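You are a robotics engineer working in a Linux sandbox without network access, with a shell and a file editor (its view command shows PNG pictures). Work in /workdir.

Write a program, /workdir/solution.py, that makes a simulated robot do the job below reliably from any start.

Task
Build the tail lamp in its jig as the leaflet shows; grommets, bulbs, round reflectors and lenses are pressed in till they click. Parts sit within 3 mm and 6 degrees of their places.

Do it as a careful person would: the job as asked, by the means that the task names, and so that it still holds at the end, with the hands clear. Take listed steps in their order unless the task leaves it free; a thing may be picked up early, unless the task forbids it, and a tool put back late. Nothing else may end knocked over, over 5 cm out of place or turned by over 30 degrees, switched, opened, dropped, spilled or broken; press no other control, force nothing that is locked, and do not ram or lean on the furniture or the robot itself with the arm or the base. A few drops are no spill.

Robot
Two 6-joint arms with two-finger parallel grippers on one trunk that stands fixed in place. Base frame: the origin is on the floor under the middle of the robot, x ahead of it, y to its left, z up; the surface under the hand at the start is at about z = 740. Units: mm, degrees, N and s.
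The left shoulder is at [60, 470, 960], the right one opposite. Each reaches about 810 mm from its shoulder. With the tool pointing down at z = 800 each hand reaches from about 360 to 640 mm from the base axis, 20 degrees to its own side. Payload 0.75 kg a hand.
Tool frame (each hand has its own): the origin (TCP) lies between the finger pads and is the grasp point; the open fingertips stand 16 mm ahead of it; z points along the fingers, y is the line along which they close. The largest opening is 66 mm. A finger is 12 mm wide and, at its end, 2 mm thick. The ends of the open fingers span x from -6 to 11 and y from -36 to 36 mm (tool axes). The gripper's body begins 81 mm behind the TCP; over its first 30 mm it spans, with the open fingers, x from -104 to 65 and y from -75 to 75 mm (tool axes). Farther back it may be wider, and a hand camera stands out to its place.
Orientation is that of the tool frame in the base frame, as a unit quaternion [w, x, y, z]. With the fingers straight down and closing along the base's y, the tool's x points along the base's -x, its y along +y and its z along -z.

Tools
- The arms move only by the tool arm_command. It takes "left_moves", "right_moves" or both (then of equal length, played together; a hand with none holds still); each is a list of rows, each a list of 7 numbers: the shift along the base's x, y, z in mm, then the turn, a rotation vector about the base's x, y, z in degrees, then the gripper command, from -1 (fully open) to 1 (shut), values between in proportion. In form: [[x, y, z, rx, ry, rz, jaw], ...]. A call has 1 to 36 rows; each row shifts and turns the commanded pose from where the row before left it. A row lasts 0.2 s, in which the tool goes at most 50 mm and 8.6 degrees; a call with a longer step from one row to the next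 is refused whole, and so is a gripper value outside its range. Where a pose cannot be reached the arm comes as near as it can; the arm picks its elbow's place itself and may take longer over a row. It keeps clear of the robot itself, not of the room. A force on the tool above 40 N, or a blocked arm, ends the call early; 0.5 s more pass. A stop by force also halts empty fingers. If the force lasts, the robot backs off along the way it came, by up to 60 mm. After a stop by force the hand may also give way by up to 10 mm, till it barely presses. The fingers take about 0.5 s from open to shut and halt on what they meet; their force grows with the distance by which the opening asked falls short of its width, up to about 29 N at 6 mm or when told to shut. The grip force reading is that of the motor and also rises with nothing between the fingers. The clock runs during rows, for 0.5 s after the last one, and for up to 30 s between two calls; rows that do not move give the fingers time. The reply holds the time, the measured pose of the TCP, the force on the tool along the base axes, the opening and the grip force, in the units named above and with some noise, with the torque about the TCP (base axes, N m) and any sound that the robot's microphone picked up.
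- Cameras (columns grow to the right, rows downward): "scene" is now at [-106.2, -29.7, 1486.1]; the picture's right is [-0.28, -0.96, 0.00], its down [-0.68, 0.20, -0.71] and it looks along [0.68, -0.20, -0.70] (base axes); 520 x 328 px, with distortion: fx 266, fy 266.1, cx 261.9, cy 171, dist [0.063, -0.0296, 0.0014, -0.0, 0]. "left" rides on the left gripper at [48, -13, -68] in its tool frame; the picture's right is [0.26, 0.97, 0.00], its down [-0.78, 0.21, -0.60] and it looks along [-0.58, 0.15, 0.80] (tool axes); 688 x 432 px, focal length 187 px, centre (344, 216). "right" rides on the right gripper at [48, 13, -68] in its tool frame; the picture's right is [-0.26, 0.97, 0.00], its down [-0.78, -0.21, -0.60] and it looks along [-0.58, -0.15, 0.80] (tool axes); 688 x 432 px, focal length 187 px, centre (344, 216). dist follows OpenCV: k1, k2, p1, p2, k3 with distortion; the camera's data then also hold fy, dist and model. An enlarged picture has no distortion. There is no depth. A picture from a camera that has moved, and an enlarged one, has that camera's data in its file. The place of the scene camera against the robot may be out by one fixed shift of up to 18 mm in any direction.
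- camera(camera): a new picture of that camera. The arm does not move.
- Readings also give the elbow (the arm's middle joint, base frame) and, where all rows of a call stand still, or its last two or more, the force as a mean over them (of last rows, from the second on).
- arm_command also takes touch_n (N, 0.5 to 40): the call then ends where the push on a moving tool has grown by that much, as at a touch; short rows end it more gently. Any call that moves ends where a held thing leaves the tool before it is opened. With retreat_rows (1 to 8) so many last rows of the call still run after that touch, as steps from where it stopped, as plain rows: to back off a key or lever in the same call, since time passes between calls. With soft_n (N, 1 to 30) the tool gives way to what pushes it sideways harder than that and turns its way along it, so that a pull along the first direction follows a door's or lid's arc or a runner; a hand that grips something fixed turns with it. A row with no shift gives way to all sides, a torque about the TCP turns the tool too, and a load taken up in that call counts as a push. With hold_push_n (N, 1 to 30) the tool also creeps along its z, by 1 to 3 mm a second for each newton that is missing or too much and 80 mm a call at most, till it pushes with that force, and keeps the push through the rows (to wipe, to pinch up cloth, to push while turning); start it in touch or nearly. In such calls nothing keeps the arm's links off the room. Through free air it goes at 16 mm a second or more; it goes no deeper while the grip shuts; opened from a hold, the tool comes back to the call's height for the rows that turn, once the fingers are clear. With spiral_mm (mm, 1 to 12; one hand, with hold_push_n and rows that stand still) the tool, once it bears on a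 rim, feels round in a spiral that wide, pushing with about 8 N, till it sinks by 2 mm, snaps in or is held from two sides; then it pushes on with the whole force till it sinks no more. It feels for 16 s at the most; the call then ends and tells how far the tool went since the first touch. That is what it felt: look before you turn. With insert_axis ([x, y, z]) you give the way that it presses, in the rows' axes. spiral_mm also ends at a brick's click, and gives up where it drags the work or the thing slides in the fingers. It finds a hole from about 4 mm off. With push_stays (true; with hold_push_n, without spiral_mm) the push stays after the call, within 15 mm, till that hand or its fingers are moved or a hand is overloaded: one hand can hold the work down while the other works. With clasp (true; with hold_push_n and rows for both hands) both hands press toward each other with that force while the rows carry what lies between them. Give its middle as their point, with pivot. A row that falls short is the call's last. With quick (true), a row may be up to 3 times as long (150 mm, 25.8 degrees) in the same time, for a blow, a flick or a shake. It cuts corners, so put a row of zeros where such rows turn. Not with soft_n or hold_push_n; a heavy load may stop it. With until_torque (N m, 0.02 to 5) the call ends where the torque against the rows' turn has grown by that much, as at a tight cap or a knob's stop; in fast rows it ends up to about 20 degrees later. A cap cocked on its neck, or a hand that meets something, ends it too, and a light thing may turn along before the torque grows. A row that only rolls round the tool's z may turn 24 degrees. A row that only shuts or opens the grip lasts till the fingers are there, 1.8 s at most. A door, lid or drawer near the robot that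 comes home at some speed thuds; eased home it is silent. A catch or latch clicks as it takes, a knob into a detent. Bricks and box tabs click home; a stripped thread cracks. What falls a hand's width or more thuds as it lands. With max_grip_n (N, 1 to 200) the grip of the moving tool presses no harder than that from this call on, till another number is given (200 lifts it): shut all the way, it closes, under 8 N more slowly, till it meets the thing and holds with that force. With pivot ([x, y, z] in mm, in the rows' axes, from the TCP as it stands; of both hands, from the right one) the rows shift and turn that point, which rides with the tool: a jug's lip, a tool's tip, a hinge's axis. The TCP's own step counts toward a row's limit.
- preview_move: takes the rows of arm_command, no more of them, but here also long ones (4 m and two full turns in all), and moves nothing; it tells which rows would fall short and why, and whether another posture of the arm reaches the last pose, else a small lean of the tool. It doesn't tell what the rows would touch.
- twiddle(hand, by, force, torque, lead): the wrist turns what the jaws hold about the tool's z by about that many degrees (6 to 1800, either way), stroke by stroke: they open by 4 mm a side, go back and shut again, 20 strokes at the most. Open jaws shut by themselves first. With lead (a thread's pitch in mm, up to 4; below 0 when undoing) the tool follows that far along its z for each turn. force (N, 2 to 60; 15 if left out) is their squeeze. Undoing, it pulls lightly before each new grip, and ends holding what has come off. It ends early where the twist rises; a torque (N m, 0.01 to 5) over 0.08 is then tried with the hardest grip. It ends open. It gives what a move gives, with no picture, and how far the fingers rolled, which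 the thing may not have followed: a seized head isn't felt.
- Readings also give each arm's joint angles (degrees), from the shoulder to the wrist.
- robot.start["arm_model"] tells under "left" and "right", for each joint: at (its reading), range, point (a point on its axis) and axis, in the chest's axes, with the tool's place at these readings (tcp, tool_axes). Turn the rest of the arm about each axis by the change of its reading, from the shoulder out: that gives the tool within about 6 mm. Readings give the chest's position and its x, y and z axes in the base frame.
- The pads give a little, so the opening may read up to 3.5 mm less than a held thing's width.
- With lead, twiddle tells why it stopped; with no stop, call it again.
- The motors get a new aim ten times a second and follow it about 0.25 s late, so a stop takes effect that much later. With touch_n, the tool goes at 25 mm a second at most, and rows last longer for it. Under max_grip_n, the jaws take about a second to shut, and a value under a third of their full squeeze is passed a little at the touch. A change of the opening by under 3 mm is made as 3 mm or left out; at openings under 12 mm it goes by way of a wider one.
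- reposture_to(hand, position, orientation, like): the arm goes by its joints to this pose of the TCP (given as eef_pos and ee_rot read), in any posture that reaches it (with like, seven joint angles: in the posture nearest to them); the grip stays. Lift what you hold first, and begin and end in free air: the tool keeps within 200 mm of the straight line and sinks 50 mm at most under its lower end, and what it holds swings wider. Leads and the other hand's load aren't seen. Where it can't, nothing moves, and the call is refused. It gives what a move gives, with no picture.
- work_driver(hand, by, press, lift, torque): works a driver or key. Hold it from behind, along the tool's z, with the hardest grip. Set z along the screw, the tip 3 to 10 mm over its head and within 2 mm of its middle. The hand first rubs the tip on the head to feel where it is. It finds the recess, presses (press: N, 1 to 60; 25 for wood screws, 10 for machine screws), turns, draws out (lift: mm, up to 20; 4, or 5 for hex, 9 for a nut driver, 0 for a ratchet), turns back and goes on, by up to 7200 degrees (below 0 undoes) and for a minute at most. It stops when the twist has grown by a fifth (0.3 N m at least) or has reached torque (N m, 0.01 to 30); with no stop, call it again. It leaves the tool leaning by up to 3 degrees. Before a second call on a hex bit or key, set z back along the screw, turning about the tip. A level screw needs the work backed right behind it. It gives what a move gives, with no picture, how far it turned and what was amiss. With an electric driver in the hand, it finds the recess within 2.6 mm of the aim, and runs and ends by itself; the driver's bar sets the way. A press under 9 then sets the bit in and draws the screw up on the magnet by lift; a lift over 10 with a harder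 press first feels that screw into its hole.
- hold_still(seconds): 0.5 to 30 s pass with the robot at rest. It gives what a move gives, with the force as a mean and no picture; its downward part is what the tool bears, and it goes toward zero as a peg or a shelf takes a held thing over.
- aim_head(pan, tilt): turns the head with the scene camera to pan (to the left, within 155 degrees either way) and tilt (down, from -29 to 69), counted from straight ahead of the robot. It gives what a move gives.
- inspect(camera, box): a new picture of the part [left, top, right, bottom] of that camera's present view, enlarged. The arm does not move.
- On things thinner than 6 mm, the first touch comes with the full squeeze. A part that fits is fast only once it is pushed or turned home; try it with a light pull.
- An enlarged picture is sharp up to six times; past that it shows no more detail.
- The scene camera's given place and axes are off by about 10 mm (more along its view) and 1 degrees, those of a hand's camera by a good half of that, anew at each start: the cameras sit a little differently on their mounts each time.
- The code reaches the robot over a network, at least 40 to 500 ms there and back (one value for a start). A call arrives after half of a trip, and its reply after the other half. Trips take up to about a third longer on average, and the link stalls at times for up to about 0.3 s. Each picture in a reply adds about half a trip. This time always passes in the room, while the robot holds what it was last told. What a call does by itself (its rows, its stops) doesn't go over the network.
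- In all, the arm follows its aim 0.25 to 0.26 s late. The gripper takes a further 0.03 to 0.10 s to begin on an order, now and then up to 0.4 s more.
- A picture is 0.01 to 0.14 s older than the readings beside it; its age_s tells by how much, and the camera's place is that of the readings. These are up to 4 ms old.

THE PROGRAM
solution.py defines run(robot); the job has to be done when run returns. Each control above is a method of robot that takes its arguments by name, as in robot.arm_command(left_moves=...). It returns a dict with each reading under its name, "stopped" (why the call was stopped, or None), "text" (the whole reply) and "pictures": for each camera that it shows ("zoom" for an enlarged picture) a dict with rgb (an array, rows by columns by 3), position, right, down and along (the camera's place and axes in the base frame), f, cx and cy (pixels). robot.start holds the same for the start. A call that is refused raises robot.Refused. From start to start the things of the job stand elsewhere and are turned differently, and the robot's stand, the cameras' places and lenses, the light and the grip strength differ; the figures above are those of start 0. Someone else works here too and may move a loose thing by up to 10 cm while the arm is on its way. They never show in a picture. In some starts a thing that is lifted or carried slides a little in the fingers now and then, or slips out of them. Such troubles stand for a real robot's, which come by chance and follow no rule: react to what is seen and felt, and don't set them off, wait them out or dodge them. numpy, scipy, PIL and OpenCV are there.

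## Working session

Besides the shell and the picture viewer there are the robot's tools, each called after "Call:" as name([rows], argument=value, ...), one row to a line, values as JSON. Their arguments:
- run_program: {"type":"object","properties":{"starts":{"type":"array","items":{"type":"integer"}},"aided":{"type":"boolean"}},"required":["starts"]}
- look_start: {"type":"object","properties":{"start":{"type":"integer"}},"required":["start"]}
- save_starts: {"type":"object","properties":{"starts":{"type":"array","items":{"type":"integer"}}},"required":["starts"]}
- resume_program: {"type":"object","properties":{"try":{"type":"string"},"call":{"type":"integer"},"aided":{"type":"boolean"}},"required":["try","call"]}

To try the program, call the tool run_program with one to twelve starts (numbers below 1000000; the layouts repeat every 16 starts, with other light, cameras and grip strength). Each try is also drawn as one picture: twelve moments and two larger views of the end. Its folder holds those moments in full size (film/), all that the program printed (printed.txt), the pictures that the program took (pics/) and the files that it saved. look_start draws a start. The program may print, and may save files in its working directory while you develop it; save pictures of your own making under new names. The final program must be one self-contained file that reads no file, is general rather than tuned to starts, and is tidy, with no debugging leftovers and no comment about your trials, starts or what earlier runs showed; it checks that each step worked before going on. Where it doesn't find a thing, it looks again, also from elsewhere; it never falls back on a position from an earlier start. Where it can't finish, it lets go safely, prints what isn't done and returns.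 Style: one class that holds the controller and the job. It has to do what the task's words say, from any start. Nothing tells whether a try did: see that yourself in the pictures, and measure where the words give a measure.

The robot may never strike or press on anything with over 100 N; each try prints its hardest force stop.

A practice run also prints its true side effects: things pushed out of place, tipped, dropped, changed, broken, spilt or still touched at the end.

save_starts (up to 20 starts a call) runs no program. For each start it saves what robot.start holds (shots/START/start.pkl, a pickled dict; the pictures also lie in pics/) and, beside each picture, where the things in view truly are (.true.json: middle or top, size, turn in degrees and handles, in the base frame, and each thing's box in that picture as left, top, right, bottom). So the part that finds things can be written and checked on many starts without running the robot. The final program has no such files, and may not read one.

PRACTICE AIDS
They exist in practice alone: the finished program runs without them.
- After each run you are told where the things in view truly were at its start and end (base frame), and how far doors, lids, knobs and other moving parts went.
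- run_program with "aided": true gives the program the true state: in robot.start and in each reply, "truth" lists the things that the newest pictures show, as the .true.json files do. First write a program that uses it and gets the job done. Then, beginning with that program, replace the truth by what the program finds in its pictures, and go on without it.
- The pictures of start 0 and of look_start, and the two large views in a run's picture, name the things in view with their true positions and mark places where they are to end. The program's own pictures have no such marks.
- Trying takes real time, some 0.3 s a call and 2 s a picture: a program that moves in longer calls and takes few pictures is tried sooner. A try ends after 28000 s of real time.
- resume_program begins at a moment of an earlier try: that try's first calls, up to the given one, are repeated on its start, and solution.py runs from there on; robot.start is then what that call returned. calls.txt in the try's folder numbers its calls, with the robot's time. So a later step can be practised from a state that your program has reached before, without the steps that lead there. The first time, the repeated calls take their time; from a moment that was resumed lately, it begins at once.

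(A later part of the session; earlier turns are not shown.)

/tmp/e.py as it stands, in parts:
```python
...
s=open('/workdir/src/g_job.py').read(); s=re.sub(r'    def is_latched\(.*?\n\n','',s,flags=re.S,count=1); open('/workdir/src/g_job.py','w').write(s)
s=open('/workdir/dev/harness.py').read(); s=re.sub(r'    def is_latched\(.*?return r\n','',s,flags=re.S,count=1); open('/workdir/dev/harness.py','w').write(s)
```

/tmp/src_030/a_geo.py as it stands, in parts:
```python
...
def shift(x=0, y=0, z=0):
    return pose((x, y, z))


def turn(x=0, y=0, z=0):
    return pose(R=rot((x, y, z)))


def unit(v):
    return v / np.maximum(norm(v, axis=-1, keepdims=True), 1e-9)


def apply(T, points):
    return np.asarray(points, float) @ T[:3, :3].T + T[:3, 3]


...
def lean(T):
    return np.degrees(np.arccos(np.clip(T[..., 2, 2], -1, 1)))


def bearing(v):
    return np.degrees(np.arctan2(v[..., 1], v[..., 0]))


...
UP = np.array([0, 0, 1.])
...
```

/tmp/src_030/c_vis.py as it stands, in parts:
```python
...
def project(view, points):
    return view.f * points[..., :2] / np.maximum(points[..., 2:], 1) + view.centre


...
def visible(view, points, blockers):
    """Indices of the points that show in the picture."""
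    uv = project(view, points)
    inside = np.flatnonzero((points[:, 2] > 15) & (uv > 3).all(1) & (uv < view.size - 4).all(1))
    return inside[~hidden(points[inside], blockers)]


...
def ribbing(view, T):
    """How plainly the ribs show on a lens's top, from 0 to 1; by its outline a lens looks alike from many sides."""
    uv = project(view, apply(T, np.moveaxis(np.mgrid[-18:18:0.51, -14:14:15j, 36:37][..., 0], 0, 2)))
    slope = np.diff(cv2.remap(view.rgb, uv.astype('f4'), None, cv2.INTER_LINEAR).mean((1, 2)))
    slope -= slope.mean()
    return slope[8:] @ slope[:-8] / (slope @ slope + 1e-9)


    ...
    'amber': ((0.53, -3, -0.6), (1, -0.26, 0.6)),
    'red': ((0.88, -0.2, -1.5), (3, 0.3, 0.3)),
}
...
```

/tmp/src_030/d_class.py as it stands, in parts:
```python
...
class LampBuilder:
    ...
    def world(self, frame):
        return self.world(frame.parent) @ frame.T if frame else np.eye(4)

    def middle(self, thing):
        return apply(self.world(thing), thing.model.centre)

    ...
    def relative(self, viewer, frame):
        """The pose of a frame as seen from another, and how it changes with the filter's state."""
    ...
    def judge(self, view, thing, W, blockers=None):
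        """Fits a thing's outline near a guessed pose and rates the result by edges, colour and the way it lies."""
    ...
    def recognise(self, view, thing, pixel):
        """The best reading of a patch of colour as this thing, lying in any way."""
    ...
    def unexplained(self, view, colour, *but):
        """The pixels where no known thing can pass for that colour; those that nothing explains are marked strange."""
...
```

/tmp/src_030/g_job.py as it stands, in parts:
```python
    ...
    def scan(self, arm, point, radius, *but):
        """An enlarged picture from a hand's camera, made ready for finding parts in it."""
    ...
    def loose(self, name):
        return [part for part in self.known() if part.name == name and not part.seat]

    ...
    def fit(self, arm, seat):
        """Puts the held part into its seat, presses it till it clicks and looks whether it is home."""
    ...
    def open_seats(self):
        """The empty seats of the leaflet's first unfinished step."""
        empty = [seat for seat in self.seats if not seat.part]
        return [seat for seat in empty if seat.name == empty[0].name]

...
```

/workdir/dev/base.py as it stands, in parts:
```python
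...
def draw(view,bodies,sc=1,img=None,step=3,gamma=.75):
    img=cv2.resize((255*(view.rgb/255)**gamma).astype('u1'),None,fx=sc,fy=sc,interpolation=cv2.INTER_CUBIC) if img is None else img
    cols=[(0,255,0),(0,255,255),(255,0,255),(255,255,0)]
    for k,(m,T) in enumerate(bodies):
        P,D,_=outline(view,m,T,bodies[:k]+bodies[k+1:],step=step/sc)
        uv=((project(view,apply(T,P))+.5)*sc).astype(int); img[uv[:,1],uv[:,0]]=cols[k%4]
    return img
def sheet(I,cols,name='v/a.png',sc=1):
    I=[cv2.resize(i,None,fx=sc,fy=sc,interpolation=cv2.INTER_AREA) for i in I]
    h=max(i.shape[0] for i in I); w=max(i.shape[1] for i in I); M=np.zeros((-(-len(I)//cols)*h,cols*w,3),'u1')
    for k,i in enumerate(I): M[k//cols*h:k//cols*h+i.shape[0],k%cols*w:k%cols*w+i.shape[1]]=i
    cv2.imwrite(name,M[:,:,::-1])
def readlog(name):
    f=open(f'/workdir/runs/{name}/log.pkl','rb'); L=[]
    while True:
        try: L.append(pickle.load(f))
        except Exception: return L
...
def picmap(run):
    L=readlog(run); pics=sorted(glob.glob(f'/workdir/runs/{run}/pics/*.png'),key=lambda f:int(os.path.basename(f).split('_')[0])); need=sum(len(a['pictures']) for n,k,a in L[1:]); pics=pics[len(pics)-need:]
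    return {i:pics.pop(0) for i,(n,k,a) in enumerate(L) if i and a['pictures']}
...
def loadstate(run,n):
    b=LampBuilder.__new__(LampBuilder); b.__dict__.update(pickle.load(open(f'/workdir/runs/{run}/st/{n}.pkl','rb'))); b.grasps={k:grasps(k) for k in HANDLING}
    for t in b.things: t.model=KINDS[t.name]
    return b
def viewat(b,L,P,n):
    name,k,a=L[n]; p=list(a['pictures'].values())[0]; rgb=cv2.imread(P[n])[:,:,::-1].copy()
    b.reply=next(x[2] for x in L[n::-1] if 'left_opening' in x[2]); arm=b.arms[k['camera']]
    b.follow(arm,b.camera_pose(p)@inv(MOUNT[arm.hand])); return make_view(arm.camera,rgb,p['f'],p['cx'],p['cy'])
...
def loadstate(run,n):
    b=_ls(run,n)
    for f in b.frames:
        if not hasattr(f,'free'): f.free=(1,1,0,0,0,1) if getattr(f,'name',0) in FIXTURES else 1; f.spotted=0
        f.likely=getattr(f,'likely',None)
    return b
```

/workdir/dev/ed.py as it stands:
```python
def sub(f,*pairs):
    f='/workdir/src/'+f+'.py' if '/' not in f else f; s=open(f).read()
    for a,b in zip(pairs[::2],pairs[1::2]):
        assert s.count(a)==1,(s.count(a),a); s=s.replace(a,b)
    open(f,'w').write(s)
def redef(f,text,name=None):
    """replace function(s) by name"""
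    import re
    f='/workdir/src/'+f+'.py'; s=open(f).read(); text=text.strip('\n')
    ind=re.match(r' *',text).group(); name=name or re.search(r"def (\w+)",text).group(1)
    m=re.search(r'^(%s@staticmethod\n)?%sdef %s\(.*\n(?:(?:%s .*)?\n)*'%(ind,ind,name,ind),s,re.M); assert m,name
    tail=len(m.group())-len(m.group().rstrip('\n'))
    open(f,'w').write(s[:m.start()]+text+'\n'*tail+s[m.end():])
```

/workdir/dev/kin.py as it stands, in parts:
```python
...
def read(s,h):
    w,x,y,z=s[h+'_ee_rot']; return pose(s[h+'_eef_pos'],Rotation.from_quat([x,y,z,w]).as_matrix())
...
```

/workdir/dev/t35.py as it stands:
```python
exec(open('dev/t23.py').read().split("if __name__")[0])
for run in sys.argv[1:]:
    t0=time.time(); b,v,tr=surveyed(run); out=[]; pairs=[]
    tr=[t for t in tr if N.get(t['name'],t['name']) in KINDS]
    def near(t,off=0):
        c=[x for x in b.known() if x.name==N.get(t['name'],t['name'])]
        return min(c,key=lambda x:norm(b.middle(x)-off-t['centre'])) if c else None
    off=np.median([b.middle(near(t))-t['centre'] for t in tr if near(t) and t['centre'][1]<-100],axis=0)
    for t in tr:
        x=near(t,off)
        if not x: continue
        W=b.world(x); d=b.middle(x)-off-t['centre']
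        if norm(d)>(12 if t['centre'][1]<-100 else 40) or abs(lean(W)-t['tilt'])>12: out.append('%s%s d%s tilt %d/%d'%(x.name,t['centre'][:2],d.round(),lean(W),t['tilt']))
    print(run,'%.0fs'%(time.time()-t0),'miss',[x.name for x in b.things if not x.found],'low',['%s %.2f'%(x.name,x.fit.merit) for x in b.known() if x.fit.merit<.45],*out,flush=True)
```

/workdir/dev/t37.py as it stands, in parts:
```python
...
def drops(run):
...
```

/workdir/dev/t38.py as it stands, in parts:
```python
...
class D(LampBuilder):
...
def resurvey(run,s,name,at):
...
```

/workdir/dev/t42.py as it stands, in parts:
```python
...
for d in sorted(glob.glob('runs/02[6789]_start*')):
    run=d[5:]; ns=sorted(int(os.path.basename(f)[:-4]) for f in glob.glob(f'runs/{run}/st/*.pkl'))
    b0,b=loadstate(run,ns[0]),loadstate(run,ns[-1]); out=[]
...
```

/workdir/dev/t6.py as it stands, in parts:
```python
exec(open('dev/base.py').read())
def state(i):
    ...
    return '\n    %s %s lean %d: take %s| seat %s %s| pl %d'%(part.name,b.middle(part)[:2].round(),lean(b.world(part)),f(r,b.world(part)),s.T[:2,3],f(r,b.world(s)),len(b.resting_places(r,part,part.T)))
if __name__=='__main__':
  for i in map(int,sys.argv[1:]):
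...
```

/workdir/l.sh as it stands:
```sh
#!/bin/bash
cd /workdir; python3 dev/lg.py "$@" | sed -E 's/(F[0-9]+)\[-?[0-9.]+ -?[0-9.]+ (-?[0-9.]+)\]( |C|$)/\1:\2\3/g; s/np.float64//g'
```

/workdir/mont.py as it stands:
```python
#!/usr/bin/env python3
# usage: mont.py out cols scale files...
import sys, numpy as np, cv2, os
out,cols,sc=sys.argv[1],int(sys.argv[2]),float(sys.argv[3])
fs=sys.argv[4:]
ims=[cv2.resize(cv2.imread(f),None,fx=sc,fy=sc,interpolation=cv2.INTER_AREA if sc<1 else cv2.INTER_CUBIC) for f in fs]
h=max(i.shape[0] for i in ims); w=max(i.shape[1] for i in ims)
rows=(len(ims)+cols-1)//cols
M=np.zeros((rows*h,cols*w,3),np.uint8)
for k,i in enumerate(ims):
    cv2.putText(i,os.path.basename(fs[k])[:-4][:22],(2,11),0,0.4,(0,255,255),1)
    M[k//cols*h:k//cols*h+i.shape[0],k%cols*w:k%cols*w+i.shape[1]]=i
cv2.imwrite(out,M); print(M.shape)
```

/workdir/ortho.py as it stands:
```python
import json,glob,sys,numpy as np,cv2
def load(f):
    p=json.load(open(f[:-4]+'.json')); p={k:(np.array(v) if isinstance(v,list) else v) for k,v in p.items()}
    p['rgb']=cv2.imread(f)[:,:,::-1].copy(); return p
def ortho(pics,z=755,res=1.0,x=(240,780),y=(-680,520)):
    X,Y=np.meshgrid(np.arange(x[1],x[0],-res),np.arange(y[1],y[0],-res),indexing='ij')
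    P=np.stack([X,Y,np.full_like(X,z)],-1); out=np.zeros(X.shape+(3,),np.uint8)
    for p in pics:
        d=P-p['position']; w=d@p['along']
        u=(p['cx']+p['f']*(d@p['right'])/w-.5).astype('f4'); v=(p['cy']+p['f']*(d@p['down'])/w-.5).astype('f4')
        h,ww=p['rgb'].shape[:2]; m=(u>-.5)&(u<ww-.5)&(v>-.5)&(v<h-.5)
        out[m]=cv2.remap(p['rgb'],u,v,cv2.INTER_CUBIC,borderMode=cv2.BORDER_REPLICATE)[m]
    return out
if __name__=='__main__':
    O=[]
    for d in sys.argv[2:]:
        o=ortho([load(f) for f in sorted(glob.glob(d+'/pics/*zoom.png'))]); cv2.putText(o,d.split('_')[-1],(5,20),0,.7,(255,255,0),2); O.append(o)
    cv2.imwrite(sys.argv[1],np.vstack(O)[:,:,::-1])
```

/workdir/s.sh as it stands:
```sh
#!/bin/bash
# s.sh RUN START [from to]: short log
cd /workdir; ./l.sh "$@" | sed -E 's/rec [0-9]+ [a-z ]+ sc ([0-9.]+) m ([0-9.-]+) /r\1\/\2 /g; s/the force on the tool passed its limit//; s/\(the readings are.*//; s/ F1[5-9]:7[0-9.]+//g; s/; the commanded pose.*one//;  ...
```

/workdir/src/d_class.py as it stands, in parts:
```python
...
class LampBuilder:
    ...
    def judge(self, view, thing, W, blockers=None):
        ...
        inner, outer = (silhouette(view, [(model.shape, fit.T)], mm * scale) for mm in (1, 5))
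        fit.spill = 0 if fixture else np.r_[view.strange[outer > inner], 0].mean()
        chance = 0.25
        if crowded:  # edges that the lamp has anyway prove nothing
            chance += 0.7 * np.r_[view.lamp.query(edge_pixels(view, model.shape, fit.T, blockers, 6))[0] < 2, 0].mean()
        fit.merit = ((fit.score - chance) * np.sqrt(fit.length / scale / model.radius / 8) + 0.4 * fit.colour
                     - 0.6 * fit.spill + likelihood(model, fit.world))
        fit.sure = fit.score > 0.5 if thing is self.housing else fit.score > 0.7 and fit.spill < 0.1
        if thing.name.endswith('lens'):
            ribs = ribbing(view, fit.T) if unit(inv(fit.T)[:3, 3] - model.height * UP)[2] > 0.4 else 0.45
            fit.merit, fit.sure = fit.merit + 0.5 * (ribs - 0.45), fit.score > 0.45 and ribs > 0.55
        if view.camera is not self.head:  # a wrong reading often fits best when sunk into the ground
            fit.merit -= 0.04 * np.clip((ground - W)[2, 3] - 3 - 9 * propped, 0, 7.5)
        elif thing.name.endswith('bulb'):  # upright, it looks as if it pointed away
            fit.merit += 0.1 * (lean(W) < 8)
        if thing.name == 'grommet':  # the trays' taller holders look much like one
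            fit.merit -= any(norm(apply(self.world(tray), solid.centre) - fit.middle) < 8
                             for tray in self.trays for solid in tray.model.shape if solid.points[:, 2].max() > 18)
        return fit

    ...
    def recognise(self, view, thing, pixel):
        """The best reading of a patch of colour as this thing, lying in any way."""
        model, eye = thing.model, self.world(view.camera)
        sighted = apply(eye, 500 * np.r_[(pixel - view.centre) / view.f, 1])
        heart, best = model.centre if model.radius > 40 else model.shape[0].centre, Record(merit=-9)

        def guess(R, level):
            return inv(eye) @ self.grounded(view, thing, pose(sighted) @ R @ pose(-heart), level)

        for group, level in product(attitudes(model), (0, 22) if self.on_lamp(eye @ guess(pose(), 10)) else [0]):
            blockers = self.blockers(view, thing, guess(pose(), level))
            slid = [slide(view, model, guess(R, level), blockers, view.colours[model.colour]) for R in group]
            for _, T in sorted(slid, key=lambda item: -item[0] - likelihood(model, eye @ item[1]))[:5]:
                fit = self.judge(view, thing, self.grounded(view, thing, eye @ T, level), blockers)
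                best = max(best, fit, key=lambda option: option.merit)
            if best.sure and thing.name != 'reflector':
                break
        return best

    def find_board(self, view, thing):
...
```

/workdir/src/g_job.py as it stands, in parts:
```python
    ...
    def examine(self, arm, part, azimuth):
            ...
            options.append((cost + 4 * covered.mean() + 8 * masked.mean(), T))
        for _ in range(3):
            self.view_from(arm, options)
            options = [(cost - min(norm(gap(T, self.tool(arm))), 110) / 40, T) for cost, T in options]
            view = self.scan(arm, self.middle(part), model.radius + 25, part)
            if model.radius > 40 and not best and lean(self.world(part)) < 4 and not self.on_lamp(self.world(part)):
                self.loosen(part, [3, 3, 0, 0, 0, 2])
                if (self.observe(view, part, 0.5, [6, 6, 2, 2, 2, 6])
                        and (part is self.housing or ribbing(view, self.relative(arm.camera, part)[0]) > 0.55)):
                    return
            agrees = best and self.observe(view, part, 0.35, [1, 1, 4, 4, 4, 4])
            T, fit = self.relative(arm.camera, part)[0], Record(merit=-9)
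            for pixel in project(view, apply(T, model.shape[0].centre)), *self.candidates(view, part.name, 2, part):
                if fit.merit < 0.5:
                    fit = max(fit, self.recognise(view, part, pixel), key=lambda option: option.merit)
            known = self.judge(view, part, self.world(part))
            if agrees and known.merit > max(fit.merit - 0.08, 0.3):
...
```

View /workdir/v/a.png

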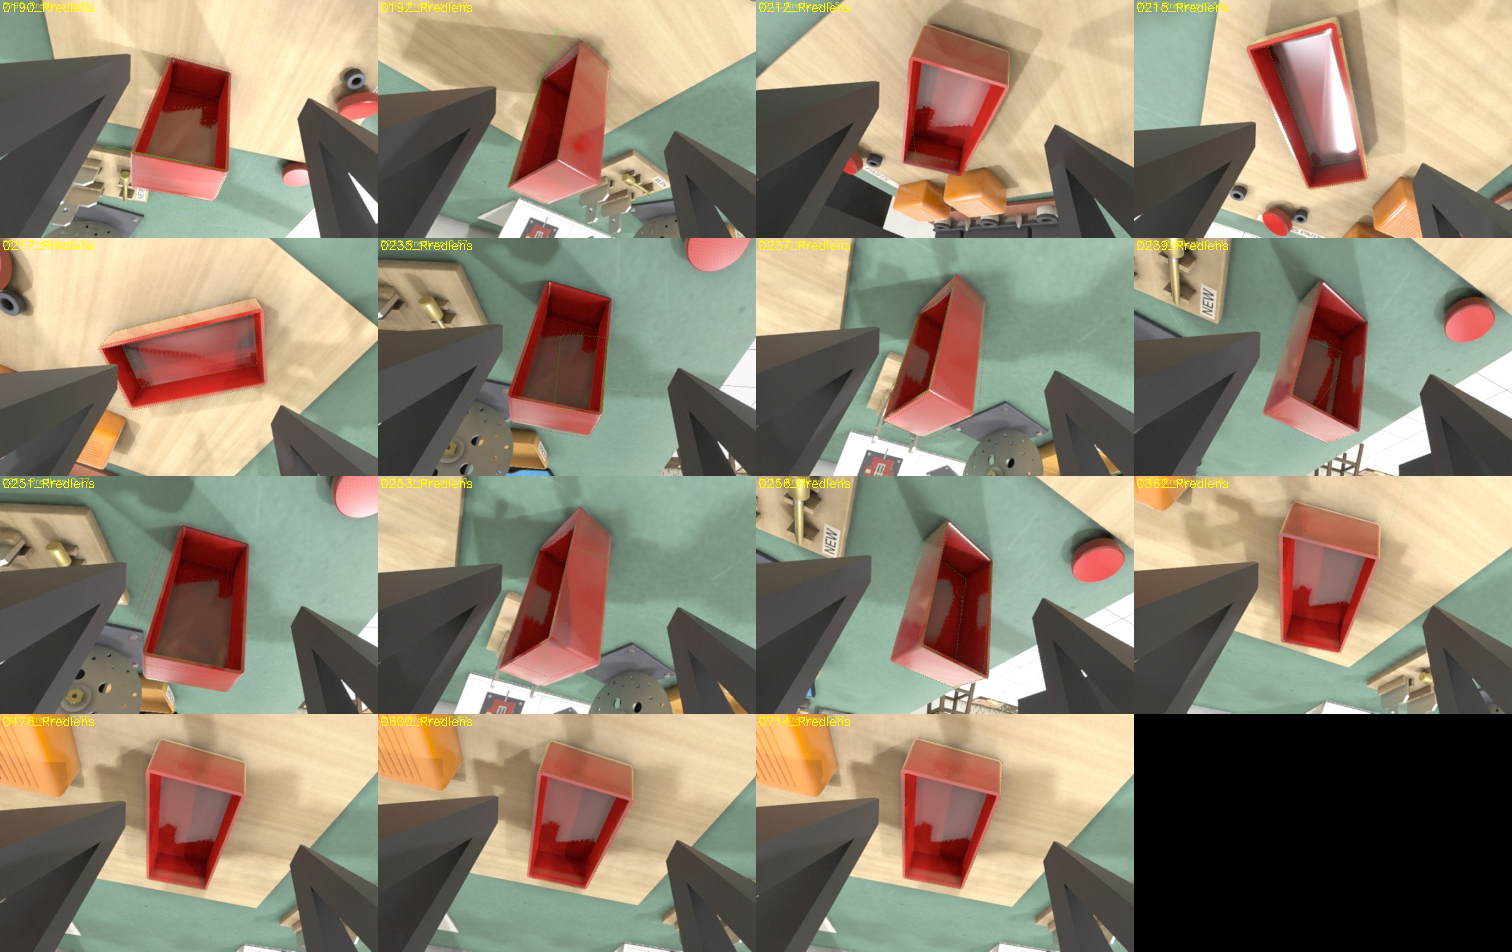

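```bash
cd /workdir; cat > /tmp/e6.py <<'E'
exec(open('dev/ed.py').read())
redef('c_vis','''
def lens_marks(view, model, T):
    """Whether a lens shows the ribs on its top or the deeper colour inside it, from -1 (no) to 1 (yes).

    By its outline alone a lens looks alike from many sides.
    """
    def colours(points):
        return cv2.remap(view.rgb, project(view, apply(T, points)).astype('f4'), None, cv2.INTER_LINEAR).astype('f4')

    def depth_of_colour(low, high):
        points = np.linspace(*np.linspace(low[[3, 7, 11, 15], None], high[[3, 7, 11, 15], None], 7)[1:-1]), 9)
    return 0
''','ribbing')
E
cat > dev/t43.py <<'E'
exec(open('dev/base.py').read())
CASES={82:[150,153,168,170,190,192,212,215,217,235,237,239,251,253,256,362,476,714],86:[132,134,136,154,156,158,174,288,290,307,309,364,367,389,391,413,415,435]}
def cases(st):
    run='030_start%d'%st; L=readlog(run); P=picmap(run); ns=sorted(int(os.path.basename(f)[:-4]) for f in glob.glob(f'runs/{run}/st/*.pkl'))
    for n in CASES[st]:
        if n not in P: print('no',n); continue
        b=loadstate(run,max(k for k in ns if k<n)); v=viewat(b,L,P,n); arm=b.arms[L[n][1]['camera']]
        part=min(b.loose(b.open_seats()[0].name),key=lambda x:norm(project(v,apply(inv(b.world(v.camera)),b.middle(x)))-v.size/2))
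        b.look=lambda *a:v; b.scan(arm,b.middle(part),0,part); b.unexplained(v,part.model.colour,part)
        yield n,b,v,part
if __name__=='__main__':
    I=[]
    for n,b,v,part in cases(int(sys.argv[1])):
        t0=time.time(); f=b.recognise(v,part,project(v,apply(inv(b.world(v.camera)),b.middle(part))))
        print(n,part.name,f.middle.round(),'lean %d z->%d sc %.2f m %.2f col %.2f'%(lean(f.world),bearing(f.world[:,2]),f.score,f.merit,f.colour),'marks %.2f'%lens_marks(v,part.model,f.T),'%.0fs'%(time.time()-t0),flush=True)
        im=draw(v,[(part.model.shape,f.T)],step=1.2); cv2.putText(im,str(n),(3,34),0,1,(255,0,0),2); I.append(im[:,100:600])
    sheet(I,6,'v/a%s.png'%sys.argv[1],.55)
E
cat > /tmp/e6.py <<'E'
exec(open('dev/ed.py').read())
redef('c_vis','''
def lens_marks(view, model, T):
    """Whether a lens shows the ribs on its top or the deeper colour of its inside, from -1 (no) to 1 (yes)."""
    def colours(points):
        return cv2.remap(view.rgb, project(view, apply(T, points)).astype('f4'), None, cv2.INTER_LINEAR) + 8.

    facing, solid = unit(inv(T)[:3, 3] - model.centre)[2], model.shape[0]
    if facing > 0.45:
        slope = np.diff(colours(np.moveaxis(np.mgrid[-18:18:0.51, -14:14:15j, 36:37][..., 0], 0, 2)).mean((1, 2)))
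        slope -= slope.mean()
        return np.clip((slope[8:] @ slope[:-8] / (slope @ slope + 1e-9) - 0.53) / 0.15, -1, 1)
    walls = (norm(solid.areas[:, :2], axis=1) > 1000).nonzero()[0]
    points = (np.random.default_rng(0).dirichlet([0.6] * 4, 40) @ solid.quads[walls]).reshape(2, -1, 3)
    seen = [side[None, visible(view, apply(T, side), [(model.shape, T)])] for side in points]
    if seen[0].shape[1] < 15:
        return 0
    rim = (solid.rings[2] + solid.rings[3]) / 2
    inside, outside = (np.median(np.log(rgb[..., 0] / rgb[..., 2])) for rgb in
                       map(colours, (seen[0], seen[1] if seen[1].size else rim[None])))
    if os.environ.get('V'): print('   hollow %.2f %.2f' % (inside, outside))
    return np.clip((inside - outside - 0.2) / 0.2, -1, 1)
''','ribbing')
sub('d_class','''        if thing.name.endswith('lens'):
            ribs = ribbing(view, fit.T) if unit(inv(fit.T)[:3, 3] - model.height * UP)[2] > 0.4 else 0.45
            fit.merit, fit.sure = fit.merit + 0.5 * (ribs - 0.45), fit.score > 0.45 and ribs > 0.55
''','''        if thing.name.endswith('lens'):  # by its outline it looks alike from many sides
            marks = lens_marks(view, model, fit.T)
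            fit.merit, fit.sure = fit.merit + 0.2 * marks, fit.score > 0.5 and marks > 0.2
''',
'''                best = max(best, fit, key=lambda option: option.merit)
            if best.sure''','''                best = max(best, fit, key=lambda option: option.merit)
                if thing.name.endswith('lens') and not best.sure:
                    flipped = fit.world @ shift(z=model.height) @ turn(x=180)
                    best = max(best, self.judge(view, thing, flipped, blockers), key=lambda option: option.merit)
            if best.sure''')
sub('g_job',"ribbing(view, self.relative(arm.camera, part)[0]) > 0.55","lens_marks(view, model, self.relative(arm.camera, part)[0]) > 0.2")
E
python3 /tmp/e6.py; (python3 dev/t43.py 82 > /tmp/a.txt 2>&1 & python3 dev/t43.py 86 > /tmp/b.txt 2>&1; wait); cat /tmp/a.txt /tmp/b.txt; python3 mont.py v/a.png 1 1 v/a82.png v/a86.png
```

```text
150 red lens [497. 186. 767.] lean 179 z->77 sc 0.54 m 0.82 col 0.62 marks 1.00 1s
153 red lens [497. 186. 768.] lean 178 z->-123 sc 0.61 m 0.75 col 0.36 marks 1.00 1s
168 red lens [538. 246. 763.] lean 179 z->-97 sc 0.58 m 0.72 col 0.47 marks 1.00 1s
170 red lens [537. 247. 768.] lean 178 z->59 sc 0.57 m 0.74 col 0.50 marks 1.00 1s
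190 red lens [474. 227. 806.] lean 89 z->89 sc 0.49 m 0.51 col 0.23 marks 1.00 6s
192 red lens [480. 231. 804.] lean 90 z->87 sc 0.50 m 0.52 col 0.32 marks 1.00 4s
212 red lens [473. 216. 768.] lean 179 z->-156 sc 0.51 m 0.45 col 0.21 marks 1.00 1s
215 red lens [471. 217. 768.] lean 179 z->121 sc 0.59 m 0.62 col 0.15 marks 1.00 1s
217 red lens [472. 217. 768.] lean 178 z->-24 sc 0.53 m 0.75 col 0.59 marks 1.00 1s
235 red lens [419. 393. 797.] lean 91 z->75 sc 0.46 m 0.43 col 0.12 marks 1.00 6s
237 red lens [427. 395. 794.] lean 89 z->74 sc 0.56 m 0.58 col 0.43 marks 1.00 4s
239 red lens [419. 394. 797.] lean 91 z->77 sc 0.45 m 0.47 col 0.08 marks 1.00 6s
251 red lens [419. 393. 797.] lean 91 z->74 sc 0.49 m 0.48 col 0.18 marks 1.00 7s
253 red lens [425. 394. 794.] lean 89 z->74 sc 0.54 m 0.57 col 0.42 marks 1.00 4s
256 red lens [418. 399. 795.] lean 90 z->77 sc 0.46 m 0.39 col 0.10 marks 1.00 5s
362 red lens [469. 212. 767.] lean 179 z->-4 sc 0.49 m 0.55 col 0.23 marks 1.00 5s
476 red lens [460. 195. 768.] lean 179 z->-106 sc 0.46 m 0.56 col 0.30 marks 1.00 4s
714 red lens [463. 194. 767.] lean 179 z->-68 sc 0.47 m 0.56 col 0.29 marks 1.00 4s
132 red lens [364. 318. 774.] lean 172 z->-128 sc 0.50 m 0.31 col 0.17 marks 0.44 7s
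134 red lens [365. 316. 768.] lean 179 z->-118 sc 0.56 m 0.57 col 0.17 marks 1.00 1s
136 red lens [365. 316. 774.] lean 174 z->-148 sc 0.66 m 0.73 col 0.50 marks 1.00 1s
154 red lens [501. 277. 807.] lean 91 z->-120 sc 0.57 m 0.65 col 0.20 marks 1.00 6s
156 red lens [503. 274. 805.] lean 90 z->-121 sc 0.54 m 0.68 col 0.60 marks 1.00 4s
158 red lens [499. 277. 807.] lean 89 z->-121 sc 0.52 m 0.59 col 0.23 marks 1.00 6s
no 174
288 amber lens [418. 132. 761.] lean 179 z->-111 sc 0.53 m 0.62 col 0.62 marks 1.00 1s
290 amber lens [423. 135. 767.] lean 178 z->-148 sc 0.52 m 0.86 col 0.87 marks 1.00 1s
307 amber lens [467. 225. 775.] lean 91 z->-120 sc 0.85 m 1.08 col 0.98 marks 1.00 5s
309 amber lens [467. 222. 776.] lean 89 z->-120 sc 0.84 m 0.84 col 0.95 marks 0.00 6s
364 amber lens [474.   8. 758.] lean 178 z->123 sc 0.53 m 0.75 col 0.50 marks 1.00 1s
367 amber lens [472.   9. 759.] lean 178 z->-79 sc 0.53 m 0.73 col 0.46 marks 1.00 1s
389 amber lens [ 495. -109.  758.] lean 178 z->-11 sc 0.60 m 0.79 col 0.52 marks 1.00 1s
391 amber lens [ 495. -108.  759.] lean 178 z->77 sc 0.60 m 0.77 col 0.43 marks 1.00 1s
413 amber lens [500.   1. 769.] lean 89 z->85 sc 0.81 m 0.82 col 0.94 marks 0.00 7s
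415 amber lens [501.  -1. 769.] lean 92 z->-92 sc 0.63 m 0.44 col 0.90 marks 0.00 5s
435 amber lens [505. -95. 759.] lean 0 z->51 sc 0.83 m 1.00 col 0.93 marks 1.00 1s
(1428, 1650, 3)
```

View /workdir/v/a.png

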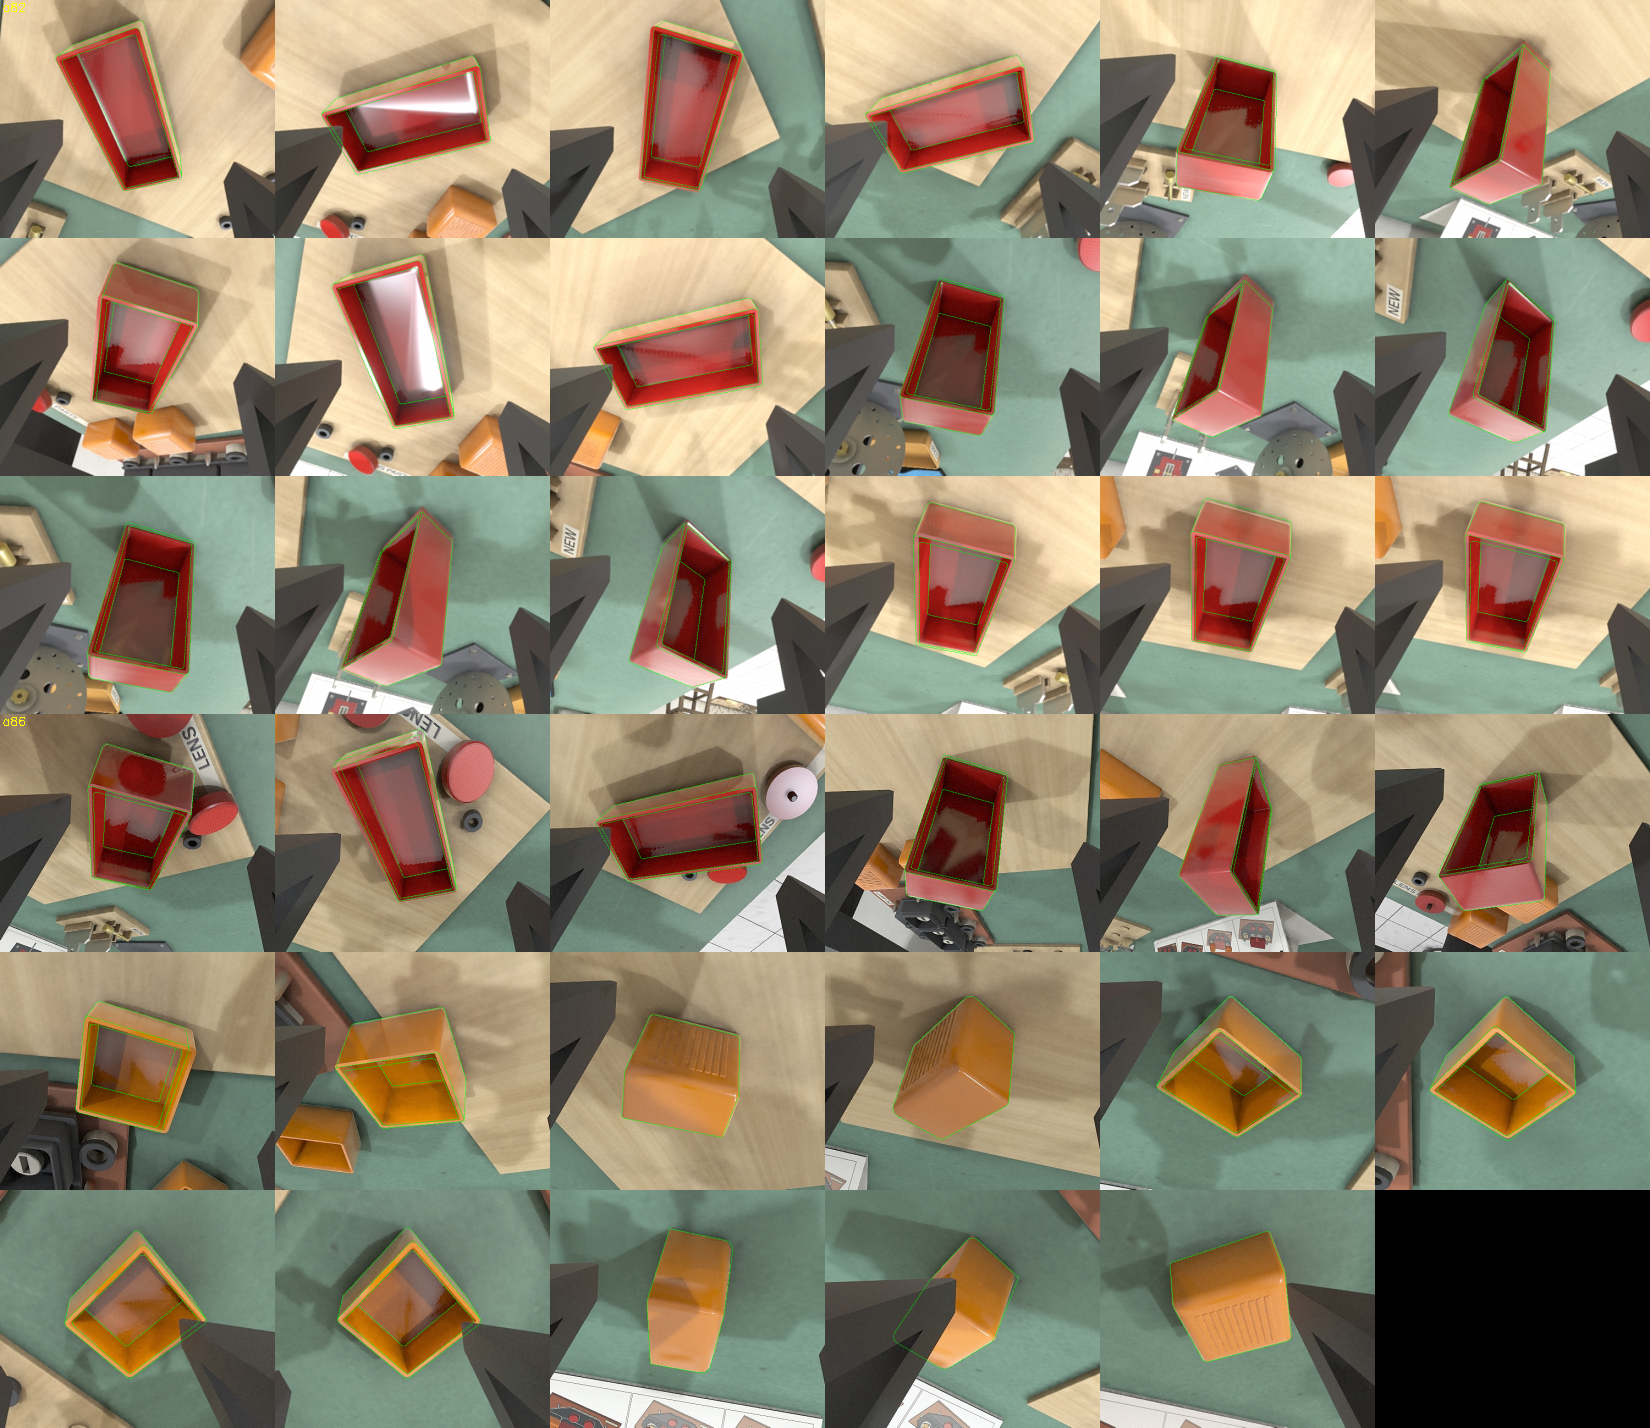

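```bash
cd /workdir; sed -i "/os.environ.get('V')/d; s/'red': ((0.88, -0.2, -1.5)/'red': ((0.88, -0.2, -2.8)/" src/c_vis.py; (python3 dev/t38.py v/a1.png 66:453 72:442 78:938 73:499 75:753 70:812 71:673 66:908 > /tmp/a.txt 2>&1; python3 dev/t43.py 82 | cut -d' ' -f1,7- | tr '\n' ';' >> /tmp/a.txt ) & python3 dev/t35.py $(cd runs; ls -d 030_start*) > /tmp/b.txt 2>&1; wait; cat /tmp/a.txt; echo; cat /tmp/b.txt | cut -c1-300
```

```text
66:453 red lens ([502.0, 183.0, 767.0], 180) => ([502.0, 186.0, 768.0], 179, np.float64(0.85)) 8s
72:442 red lens ([422.0, 35.0, 766.0], 166) => ([419.0, 33.0, 768.0], 167, np.float64(0.99)) 8s
78:938 red lens ([498.0, 60.0, 788.0], 23) => None 48s
73:499 red lens ([392.0, -17.0, 804.0], 0) => ([405.0, -17.0, 785.0], 2, np.float64(0.71)) 10s
75:753 amber lens ([363.0, 8.0, 804.0], 0) => ([376.0, 12.0, 783.0], 1, np.float64(0.9)) 11s
70:812 red lens ([451.0, 78.0, 764.0], 174) => ([454.0, 80.0, 755.0], 174, np.float64(1.01)) 8s
71:673 red lens ([437.0, 91.0, 784.0], 22) => ([450.0, 97.0, 775.0], 92, np.float64(0.35)) 35s
66:908 amber lens None => ([329.0, 100.0, 768.0], 178, np.float64(0.99)) 9s
150 lean 179 z->38 sc 0.56 m 0.84 col 0.72 marks 1.00 1s;153 lean 178 z->-123 sc 0.61 m 0.80 col 0.50 marks 1.00 1s;168 lean 179 z->-97 sc 0.58 m 0.81 col 0.68 marks 1.00 1s;170 lean 178 z->59 sc 0.57 m 0.79 col 0.61 marks 1.00 1s;190 lean 89 z->89 sc 0.49 m 0.59 col 0.44 marks 1.00 5s;192 lean 90 z->87 sc 0.50 m 0.65 col 0.65 marks 1.00 4s;212 lean 179 z->-156 sc 0.51 m 0.56 col 0.48 marks 1.00 1s;215 lean 179 z->121 sc 0.59 m 0.64 col 0.21 marks 1.00 1s;217 lean 178 z->-24 sc 0.53 m 0.80 col 0.72 marks 1.00 1s;235 lean 91 z->75 sc 0.46 m 0.52 col 0.34 marks 1.00 6s;237 lean 89 z->74 sc 0.56 m 0.69 col 0.69 marks 1.00 4s;239 lean 90 z->77 sc 0.45 m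 0.60 col 0.40 marks 1.00 5s;251 lean 91 z->74 sc 0.49 m 0.54 col 0.34 marks 1.00 6s;253 lean 89 z->74 sc 0.54 m 0.67 col 0.67 marks 1.00 4s;256 lean 90 z->-171 sc 0.64 m 0.32 col 0.66 marks 0.00 5s;362 lean 179 z->-4 sc 0.49 m 0.63 col 0.43 marks 1.00 3s;476 lean 179 z->-108 sc 0.45 m 0.65 col 0.52 marks 1.00 3s;714 lean 179 z->-160 sc 0.47 m 0.63 col 0.48 marks 1.00 4s;
030_start81 71s miss [] low []
030_start82 37s miss [] low []
030_start83 50s miss [] low [] collar[340.0, -479.0] d[-7.  8.  9.] tilt 0/0
030_start84 45s miss [] low []
030_start85 59s miss [] low ['white bulb 0.34'] white bulb[632.0, -316.0] d[70. 59.  0.] tilt 89/90
030_start86 46s miss [] low []
030_start90 69s miss [] low [] white bulb[612.0, -282.0] d[-11.   4.   9.] tilt 1/0
030_start92 48s miss [] low []
030_start93 33s miss [] low [] collar[385.0, -480.0] d[-6.  6.  9.] tilt 0/0
```

```bash
cd /workdir; ./s.sh 030 85 480 580 | cut -c1-330; ./s.sh 030 92 380 420 | cut -c1-330; ./s.sh 030 83 60 260 | cut -c1-330
```

```text
hover 480 [0 0 13.7] F0:9 F4:8.7 F7:8.6 F10:2.9 F14:1.2C DONE white bulb tries 1 t=746 [0 0 0] e[2.5 -0.2 -0.2] yaw 179/1 tilt 0/0
@489 EXAM white bulb [702 -260 750] lean 89 cost inf right r0.30/0.21 lean 86 moved [1 9.5 0] r0.31/0.20 lean 83 moved [0.9 9.8 0.2] r0.36/0.14 lean 94 moved [1.4 25.5 0.8] r0.32/0.29 lean 92 moved [0 -1.9 0.3] r0.35/0.30 lean 90 moved [0.2 -1.9 -0.1] r0.47/0.24 lean 89 moved [2.7 28.2 -0.1] r0.14/0.02 lean 89 moved [2.5 -1.8 -0
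SETBACK 498 the white bulb is not where it was seen
@509 EXAM white bulb [728 -352 750] lean 90 cost 17.2 right r0.72/0.86 lean 90 moved [2.3 -1.6 0] spin 511 0 margin 0.8 yaw 69/69 tilt 90/90 r0.65/0.72 lean 90 moved [-0.2 -0.1 0.2] spin 513 0 margin 2.0 yaw 69/69 tilt 90/90 e[-2 -2.7 0] yaw 69/69 tilt 90/90
TAKE white bulb right w20 cost 18.8 gtilt -120 slant 31 seat [-27 0] stop (([303., -132., 750]), 90) spin 515 0 margin 2.8 yaw 69/69 tilt 90/90 grip 521 18.5 33.1 spin 523 0 margin 2.0 yaw 66/69 tilt 88/90
SETBACK 525 the right hand fell short of its place F2:751.6
@544 EXAM white bulb [303 -136 752] lean 90 cost 8.7 right r0.64/0.78 lean 90 moved [2.1 1 -1.8] spin 546 0 margin 0.5 yaw 28/29 tilt 90/90 r0.61/0.75 lean 90 moved [0 -0.3 -0.2] spin 548 -3 margin 0.8 yaw 27/29 tilt 89/90 e[1 0.3 0.2] yaw 27/29 tilt 89/90
TAKE white bulb right w20 cost 9.1 gtilt 53 slant 38 seat [-27 0] spin 551 3 margin 1.4 yaw 28/29 tilt 89/90 grip 558 18.5 33.2 spin 560 0 margin 0.2 yaw 25/20 tilt 89/89 spin 563 -18 margin 0.5 yaw 161/160 tilt 1/1
hover 570 [-0.5 -0.4 12.6] F0:9.7 F4:6.3 F7:2.9 F10:2.4
PRESS 580 [-0.1 -0.2 0.9] 0.0

hover 380 [0.7 1.3 17.9] F0:14.7 F4:13.5 F7:7 F10:4 NIS21 DONE collar tries 3 t=607 [-0.2 -0.1 0.1] e[5.8 0.4 0.6] tilt 0/0
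@390 EXAM bowl [586 -480 762] lean 1 cost 5.1 right NIS19 r0.81/1.00 lean 0 moved [0 0.7 0] r0.86/1.16 lean 0 moved [-0.1 0.3 -0.7] e[8.2 2.9 0.7] tilt 0/0
TAKE bowl right w42 cost -0.1 gtilt 7 slant 7 seat [92 0]
SETBACK 397 the bowl is not where it was seen
@407 EXAM bowl [562 -270 762] lean 0 cost 5.0 right r0.80/0.98 lean 0 moved [-0.2 -0.6 0.1] e[6.9 1.9 0] tilt 0/0
TAKE bowl right w42 cost -0.1 gtilt 7 slant 7 seat [92 0] grip 415 40.8 30.1
 grip 65 31.8 32.8 SLID [354.6 -35.9] -93
@92 EXAM housing [585 308 764] lean 1 cost 0.0 left e[3.9 -10.9 0.2] yaw 90/91 tilt 1/0
TAKE housing left w56 cost 0.0 gtilt 7 slant 8 seat [0 0] grip 104 55.6 33.2
hover 116 [-0.9 2 8.5] F0:9.2 F4:5.4 F7:1.4 F10:1 DONE housing tries 1 t=231 [-0.5 -0.1 0.4] e[0.8 -6.9 0.1] yaw 87/88 tilt 0/0
@127 EXAM grommet [564 -317 757] lean 1 cost -0.1 right r0.77/1.15 lean 0 moved [0 -0.9 0]
TAKE grommet right w22 cost -0.1 gtilt 7 slant 7 seat [0 48] grip 138 18.2 16.0
hover 148 [1 1.8 11.3] F0:7.8 F4:7.7 F7:1.9
PRESS 157 [0.1 0.1 1.2] 0.1 F4:784 F10:783.8 F22:783.5 F26:782.5C slant 0 right DONE grommet tries 1 t=289 [0 0 0] ?
@170 EXAM grommet [298 -308 756] lean 0 cost -0.1 right NIS25 r0.88/1.23 lean 1 moved [-1 0.7 0.9] r0.86/1.13 lean 1 moved [0 0.5 -0.4]
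TAKE grommet right w22 cost -0.1 gtilt 7 slant 8 seat [92 48] grip 183 18.2 16.0
hover 192 [-0.3 0.3 9.3] F0:7.5 F4:6.4 F7:6.2
hover 200 [0.5 -0.6 9] F0:5.9 F4:5.5 F7:4.3 NIS33
hover 211 [0.6 1 9.5] F0:7.6 F4:7.3 F7:6.4
hover 218 [-1.6 -1 8.9] F0:6.3 F4:4.5 F7:2.5
PRESS 227 [-0.1 -0.1 1.3] 0.1 F4:783.7 F10:783.6 F22:782.2C slant 1 right DONE grommet tries 4 t=375 [0 0 0] ?
@240 EXAM grommet [289 -401 756] lean 0 cost 2.8 right r0.91/1.32 lean 1 moved [-0.8 0.7 0.8] r0.85/1.14 lean 1 moved [0.1 0.6 -0.5]
TAKE grommet right w22 cost 2.8 gtilt 23 slant 22 seat [-92 48] grip 252 17.8 16.2
```

```bash
cd /workdir; cat > dev/t44.py <<'E'
exec(open('dev/t38.py').read().split("\nif __name__")[0])
J=D.judge
def judge(s,view,thing,W,blockers=None):
    f=J(s,view,thing,W,blockers)
    if thing.name==s.who and norm(project(view,apply(f.T,thing.model.centre))-s.uv)<25: print('  from l%d'%lean(W),f.middle.round(),'l%d y%d sc%.2f m%.2f c%.2f sp%.2f marks %.1f'%(lean(f.world),bearing(f.world[:,0])%180,f.score,f.merit,f.colour,f.spill,lens_marks(view,thing.model,f.T)))
    return f
D.judge=judge
for a in sys.argv[1:]:
    st,s=a.split(':'); run='029_start'+st; name,n,s,t,k=next(d for d in drops(run) if d[2]==int(s)); print(t)
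    b,v,part=resurvey(run,s,name,t and t['centre'])
E
(python3 dev/t44.py 78:938 > /tmp/a.txt & python3 dev/t44.py 71:673 > /tmp/b.txt; wait); head -25 /tmp/a.txt | cut -c1-200; head -32 /tmp/b.txt | cut -c1-200
```

```text
{'name': 'red lens', 'centre': [498.0, 60.0, 788.0], 'size': [116.0, 56.0, 36.0], 'yaw': -59.0, 'tilt': 23, 'foot_top_z': [749.0, 828.0]}
  from l0 [512.  64. 768.] l0 y100 sc0.39 m0.16 c0.86 sp0.25 marks -1.0
  from l179 [509.  64. 770.] l177 y102 sc0.25 m-0.03 c0.83 sp0.26 marks -1.0
  from l0 [512.  63. 768.] l0 y98 sc0.42 m0.17 c0.83 sp0.24 marks -1.0
  from l179 [510.  64. 769.] l177 y101 sc0.27 m-0.01 c0.82 sp0.27 marks -1.0
  from l0 [504.  64. 769.] l1 y112 sc0.24 m-0.01 c0.85 sp0.32 marks -1.0
  from l178 [506.  63. 772.] l158 y120 sc0.41 m0.03 c0.84 sp0.21 marks -1.0
  from l0 [512.  69. 768.] l0 y101 sc0.41 m0.14 c0.88 sp0.32 marks -1.0
  from l179 [509.  67. 769.] l177 y102 sc0.25 m-0.03 c0.82 sp0.27 marks -1.0
  from l0 [512.  66. 768.] l1 y88 sc0.25 m0.01 c0.87 sp0.31 marks -1.0
  from l178 [503.  62. 778.] l177 y101 sc0.31 m0.06 c0.82 sp0.25 marks -1.0
  from l90 [517.  64. 760.] l85 y108 sc0.53 m0.20 c0.86 sp0.29 marks -1.0
  from l94 [498.  59. 783.] l93 y111 sc0.32 m0.28 c0.87 sp0.24 marks -0.0
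  from l90 [531.  54. 746.] l99 y54 sc0.48 m0.23 c0.85 sp0.39 marks 0.0
  from l80 [530.  53. 751.] l80 y53 sc0.27 m0.18 c0.83 sp0.38 marks 0.6
  from l90 [496.  64. 784.] l95 y102 sc0.28 m0.37 c0.81 sp0.20 marks 0.6
  from l84 [506.  65. 771.] l89 y109 sc0.51 m0.20 c0.87 sp0.26 marks -1.0
  from l0 [514.  45. 768.] l1 y98 sc0.38 m0.14 c0.83 sp0.23 marks -1.0
  from l178 [525.  42. 755.] l159 y118 sc0.32 m-0.14 c0.85 sp0.30 marks -1.0
  from l90 [524.  56. 753.] l96 y55 sc0.68 m0.16 c0.88 sp0.36 marks -1.0
  from l83 [530.  54. 750.] l82 y53 sc0.32 m0.18 c0.65 sp0.37 marks 0.6
  from l90 [485.  53. 802.] l81 y25 sc0.45 m0.09 c0.90 sp0.60 marks 0.0
  from l98 [481.  54. 806.] l95 y19 sc0.28 m0.21 c0.93 sp0.65 marks 1.0
  from l178 [509.  64. 769.] l160 y118 sc0.40 m0.02 c0.84 sp0.22 marks -1.0
  from l90 [481.  74. 796.] l91 y51 sc0.42 m0.24 c0.87 sp0.39 marks 0.0
{'name': 'red lens', 'centre': [437.0, 91.0, 784.0], 'size': [116.0, 56.0, 36.0], 'yaw': -146.0, 'tilt': 22, 'foot_top_z': [744.0, 825.0]}
  from l0 [445.  89. 760.] l1 y43 sc0.37 m0.18 c0.74 sp0.07 marks -1.0
  from l178 [439.  94. 777.] l159 y35 sc0.43 m0.11 c0.77 sp0.03 marks -1.0
  from l0 [445.  88. 759.] l1 y44 sc0.37 m0.20 c0.81 sp0.09 marks -1.0
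  from l178 [467. 100. 737.] l158 y36 sc0.40 m-0.08 c0.77 sp0.25 marks -1.0
  from l0 [434.  81. 769.] l0 y46 sc0.35 m0.15 c0.82 sp0.17 marks -1.0
  from l179 [444.  87. 760.] l177 y46 sc0.23 m0.03 c0.75 sp0.06 marks -1.0
  from l180 [446.  90. 759.] l179 y42 sc0.17 m-0.01 c0.82 sp0.07 marks -1.0
  from l0 [445.  88. 759.] l1 y44 sc0.36 m0.18 c0.78 sp0.09 marks -1.0
  from l90 [407.  72. 809.] l94 y10 sc0.19 m0.01 c0.88 sp0.48 marks 0.0
  from l90 [396.  77. 814.] l76 y39 sc0.48 m0.13 c0.84 sp0.11 marks -1.0
  from l103 [396.  77. 819.] l103 y35 sc0.27 m0.05 c0.74 sp0.11 marks -0.6
  from l0 [465. 108. 760.] l1 y43 sc0.29 m0.10 c0.61 sp0.04 marks -1.0
  from l178 [442.  95. 773.] l159 y36 sc0.43 m0.11 c0.77 sp0.03 marks -1.0
  from l0 [465. 108. 759.] l1 y43 sc0.29 m0.09 c0.61 sp0.05 marks -1.0
  from l178 [440.  95. 777.] l158 y35 sc0.44 m0.12 c0.75 sp0.03 marks -1.0
  from l0 [460. 101. 759.] l1 y46 sc0.28 m0.13 c0.75 sp0.07 marks -1.0
  from l178 [445.  96. 771.] l159 y36 sc0.40 m0.08 c0.77 sp0.04 marks -1.0
  from l0 [470. 108. 759.] l0 y118 sc0.26 m-0.00 c0.53 sp0.13 marks -1.0
  from l179 [467. 109. 759.] l179 y119 sc0.15 m-0.21 c0.48 sp0.13 marks -1.0
  from l0 [459. 109. 759.] l0 y95 sc0.11 m-0.15 c0.54 sp0.20 marks -1.0
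  from l179 [457. 108. 759.] l178 y101 sc0.13 m-0.27 c0.49 sp0.20 marks -1.0
  from l90 [433. 102. 793.] l103 y33 sc0.30 m0.01 c0.72 sp0.33 marks 0.0
  from l76 [420. 104. 811.] l75 y17 sc0.38 m-0.07 c0.72 sp0.41 marks -0.6
  from l90 [443. 101. 794.] l102 y49 sc0.22 m0.23 c0.63 sp0.17 marks 1.0
  from l77 [439.  97. 798.] l78 y52 sc0.33 m-0.05 c0.68 sp0.16 marks -1.0
  from l90 [450.  97. 775.] l91 y47 sc0.40 m0.35 c0.85 sp0.16 marks 0.0
  from l88 [451.  93. 778.] l76 y43 sc0.32 m0.07 c0.67 sp0.27 marks 0.0
  from l0 [430.  88. 784.] l12 y40 sc0.50 m0.18 c0.80 sp0.05 marks -1.0
  from l167 [440.  95. 776.] l159 y35 sc0.44 m0.13 c0.77 sp0.03 marks -1.0
  from l0 [399.  73. 812.] l26 y39 sc0.41 m-0.11 c0.82 sp0.20 marks -1.0
  from l153 [393.  74. 819.] l153 y41 sc0.25 m-0.20 c0.73 sp0.12 marks -1.0
```

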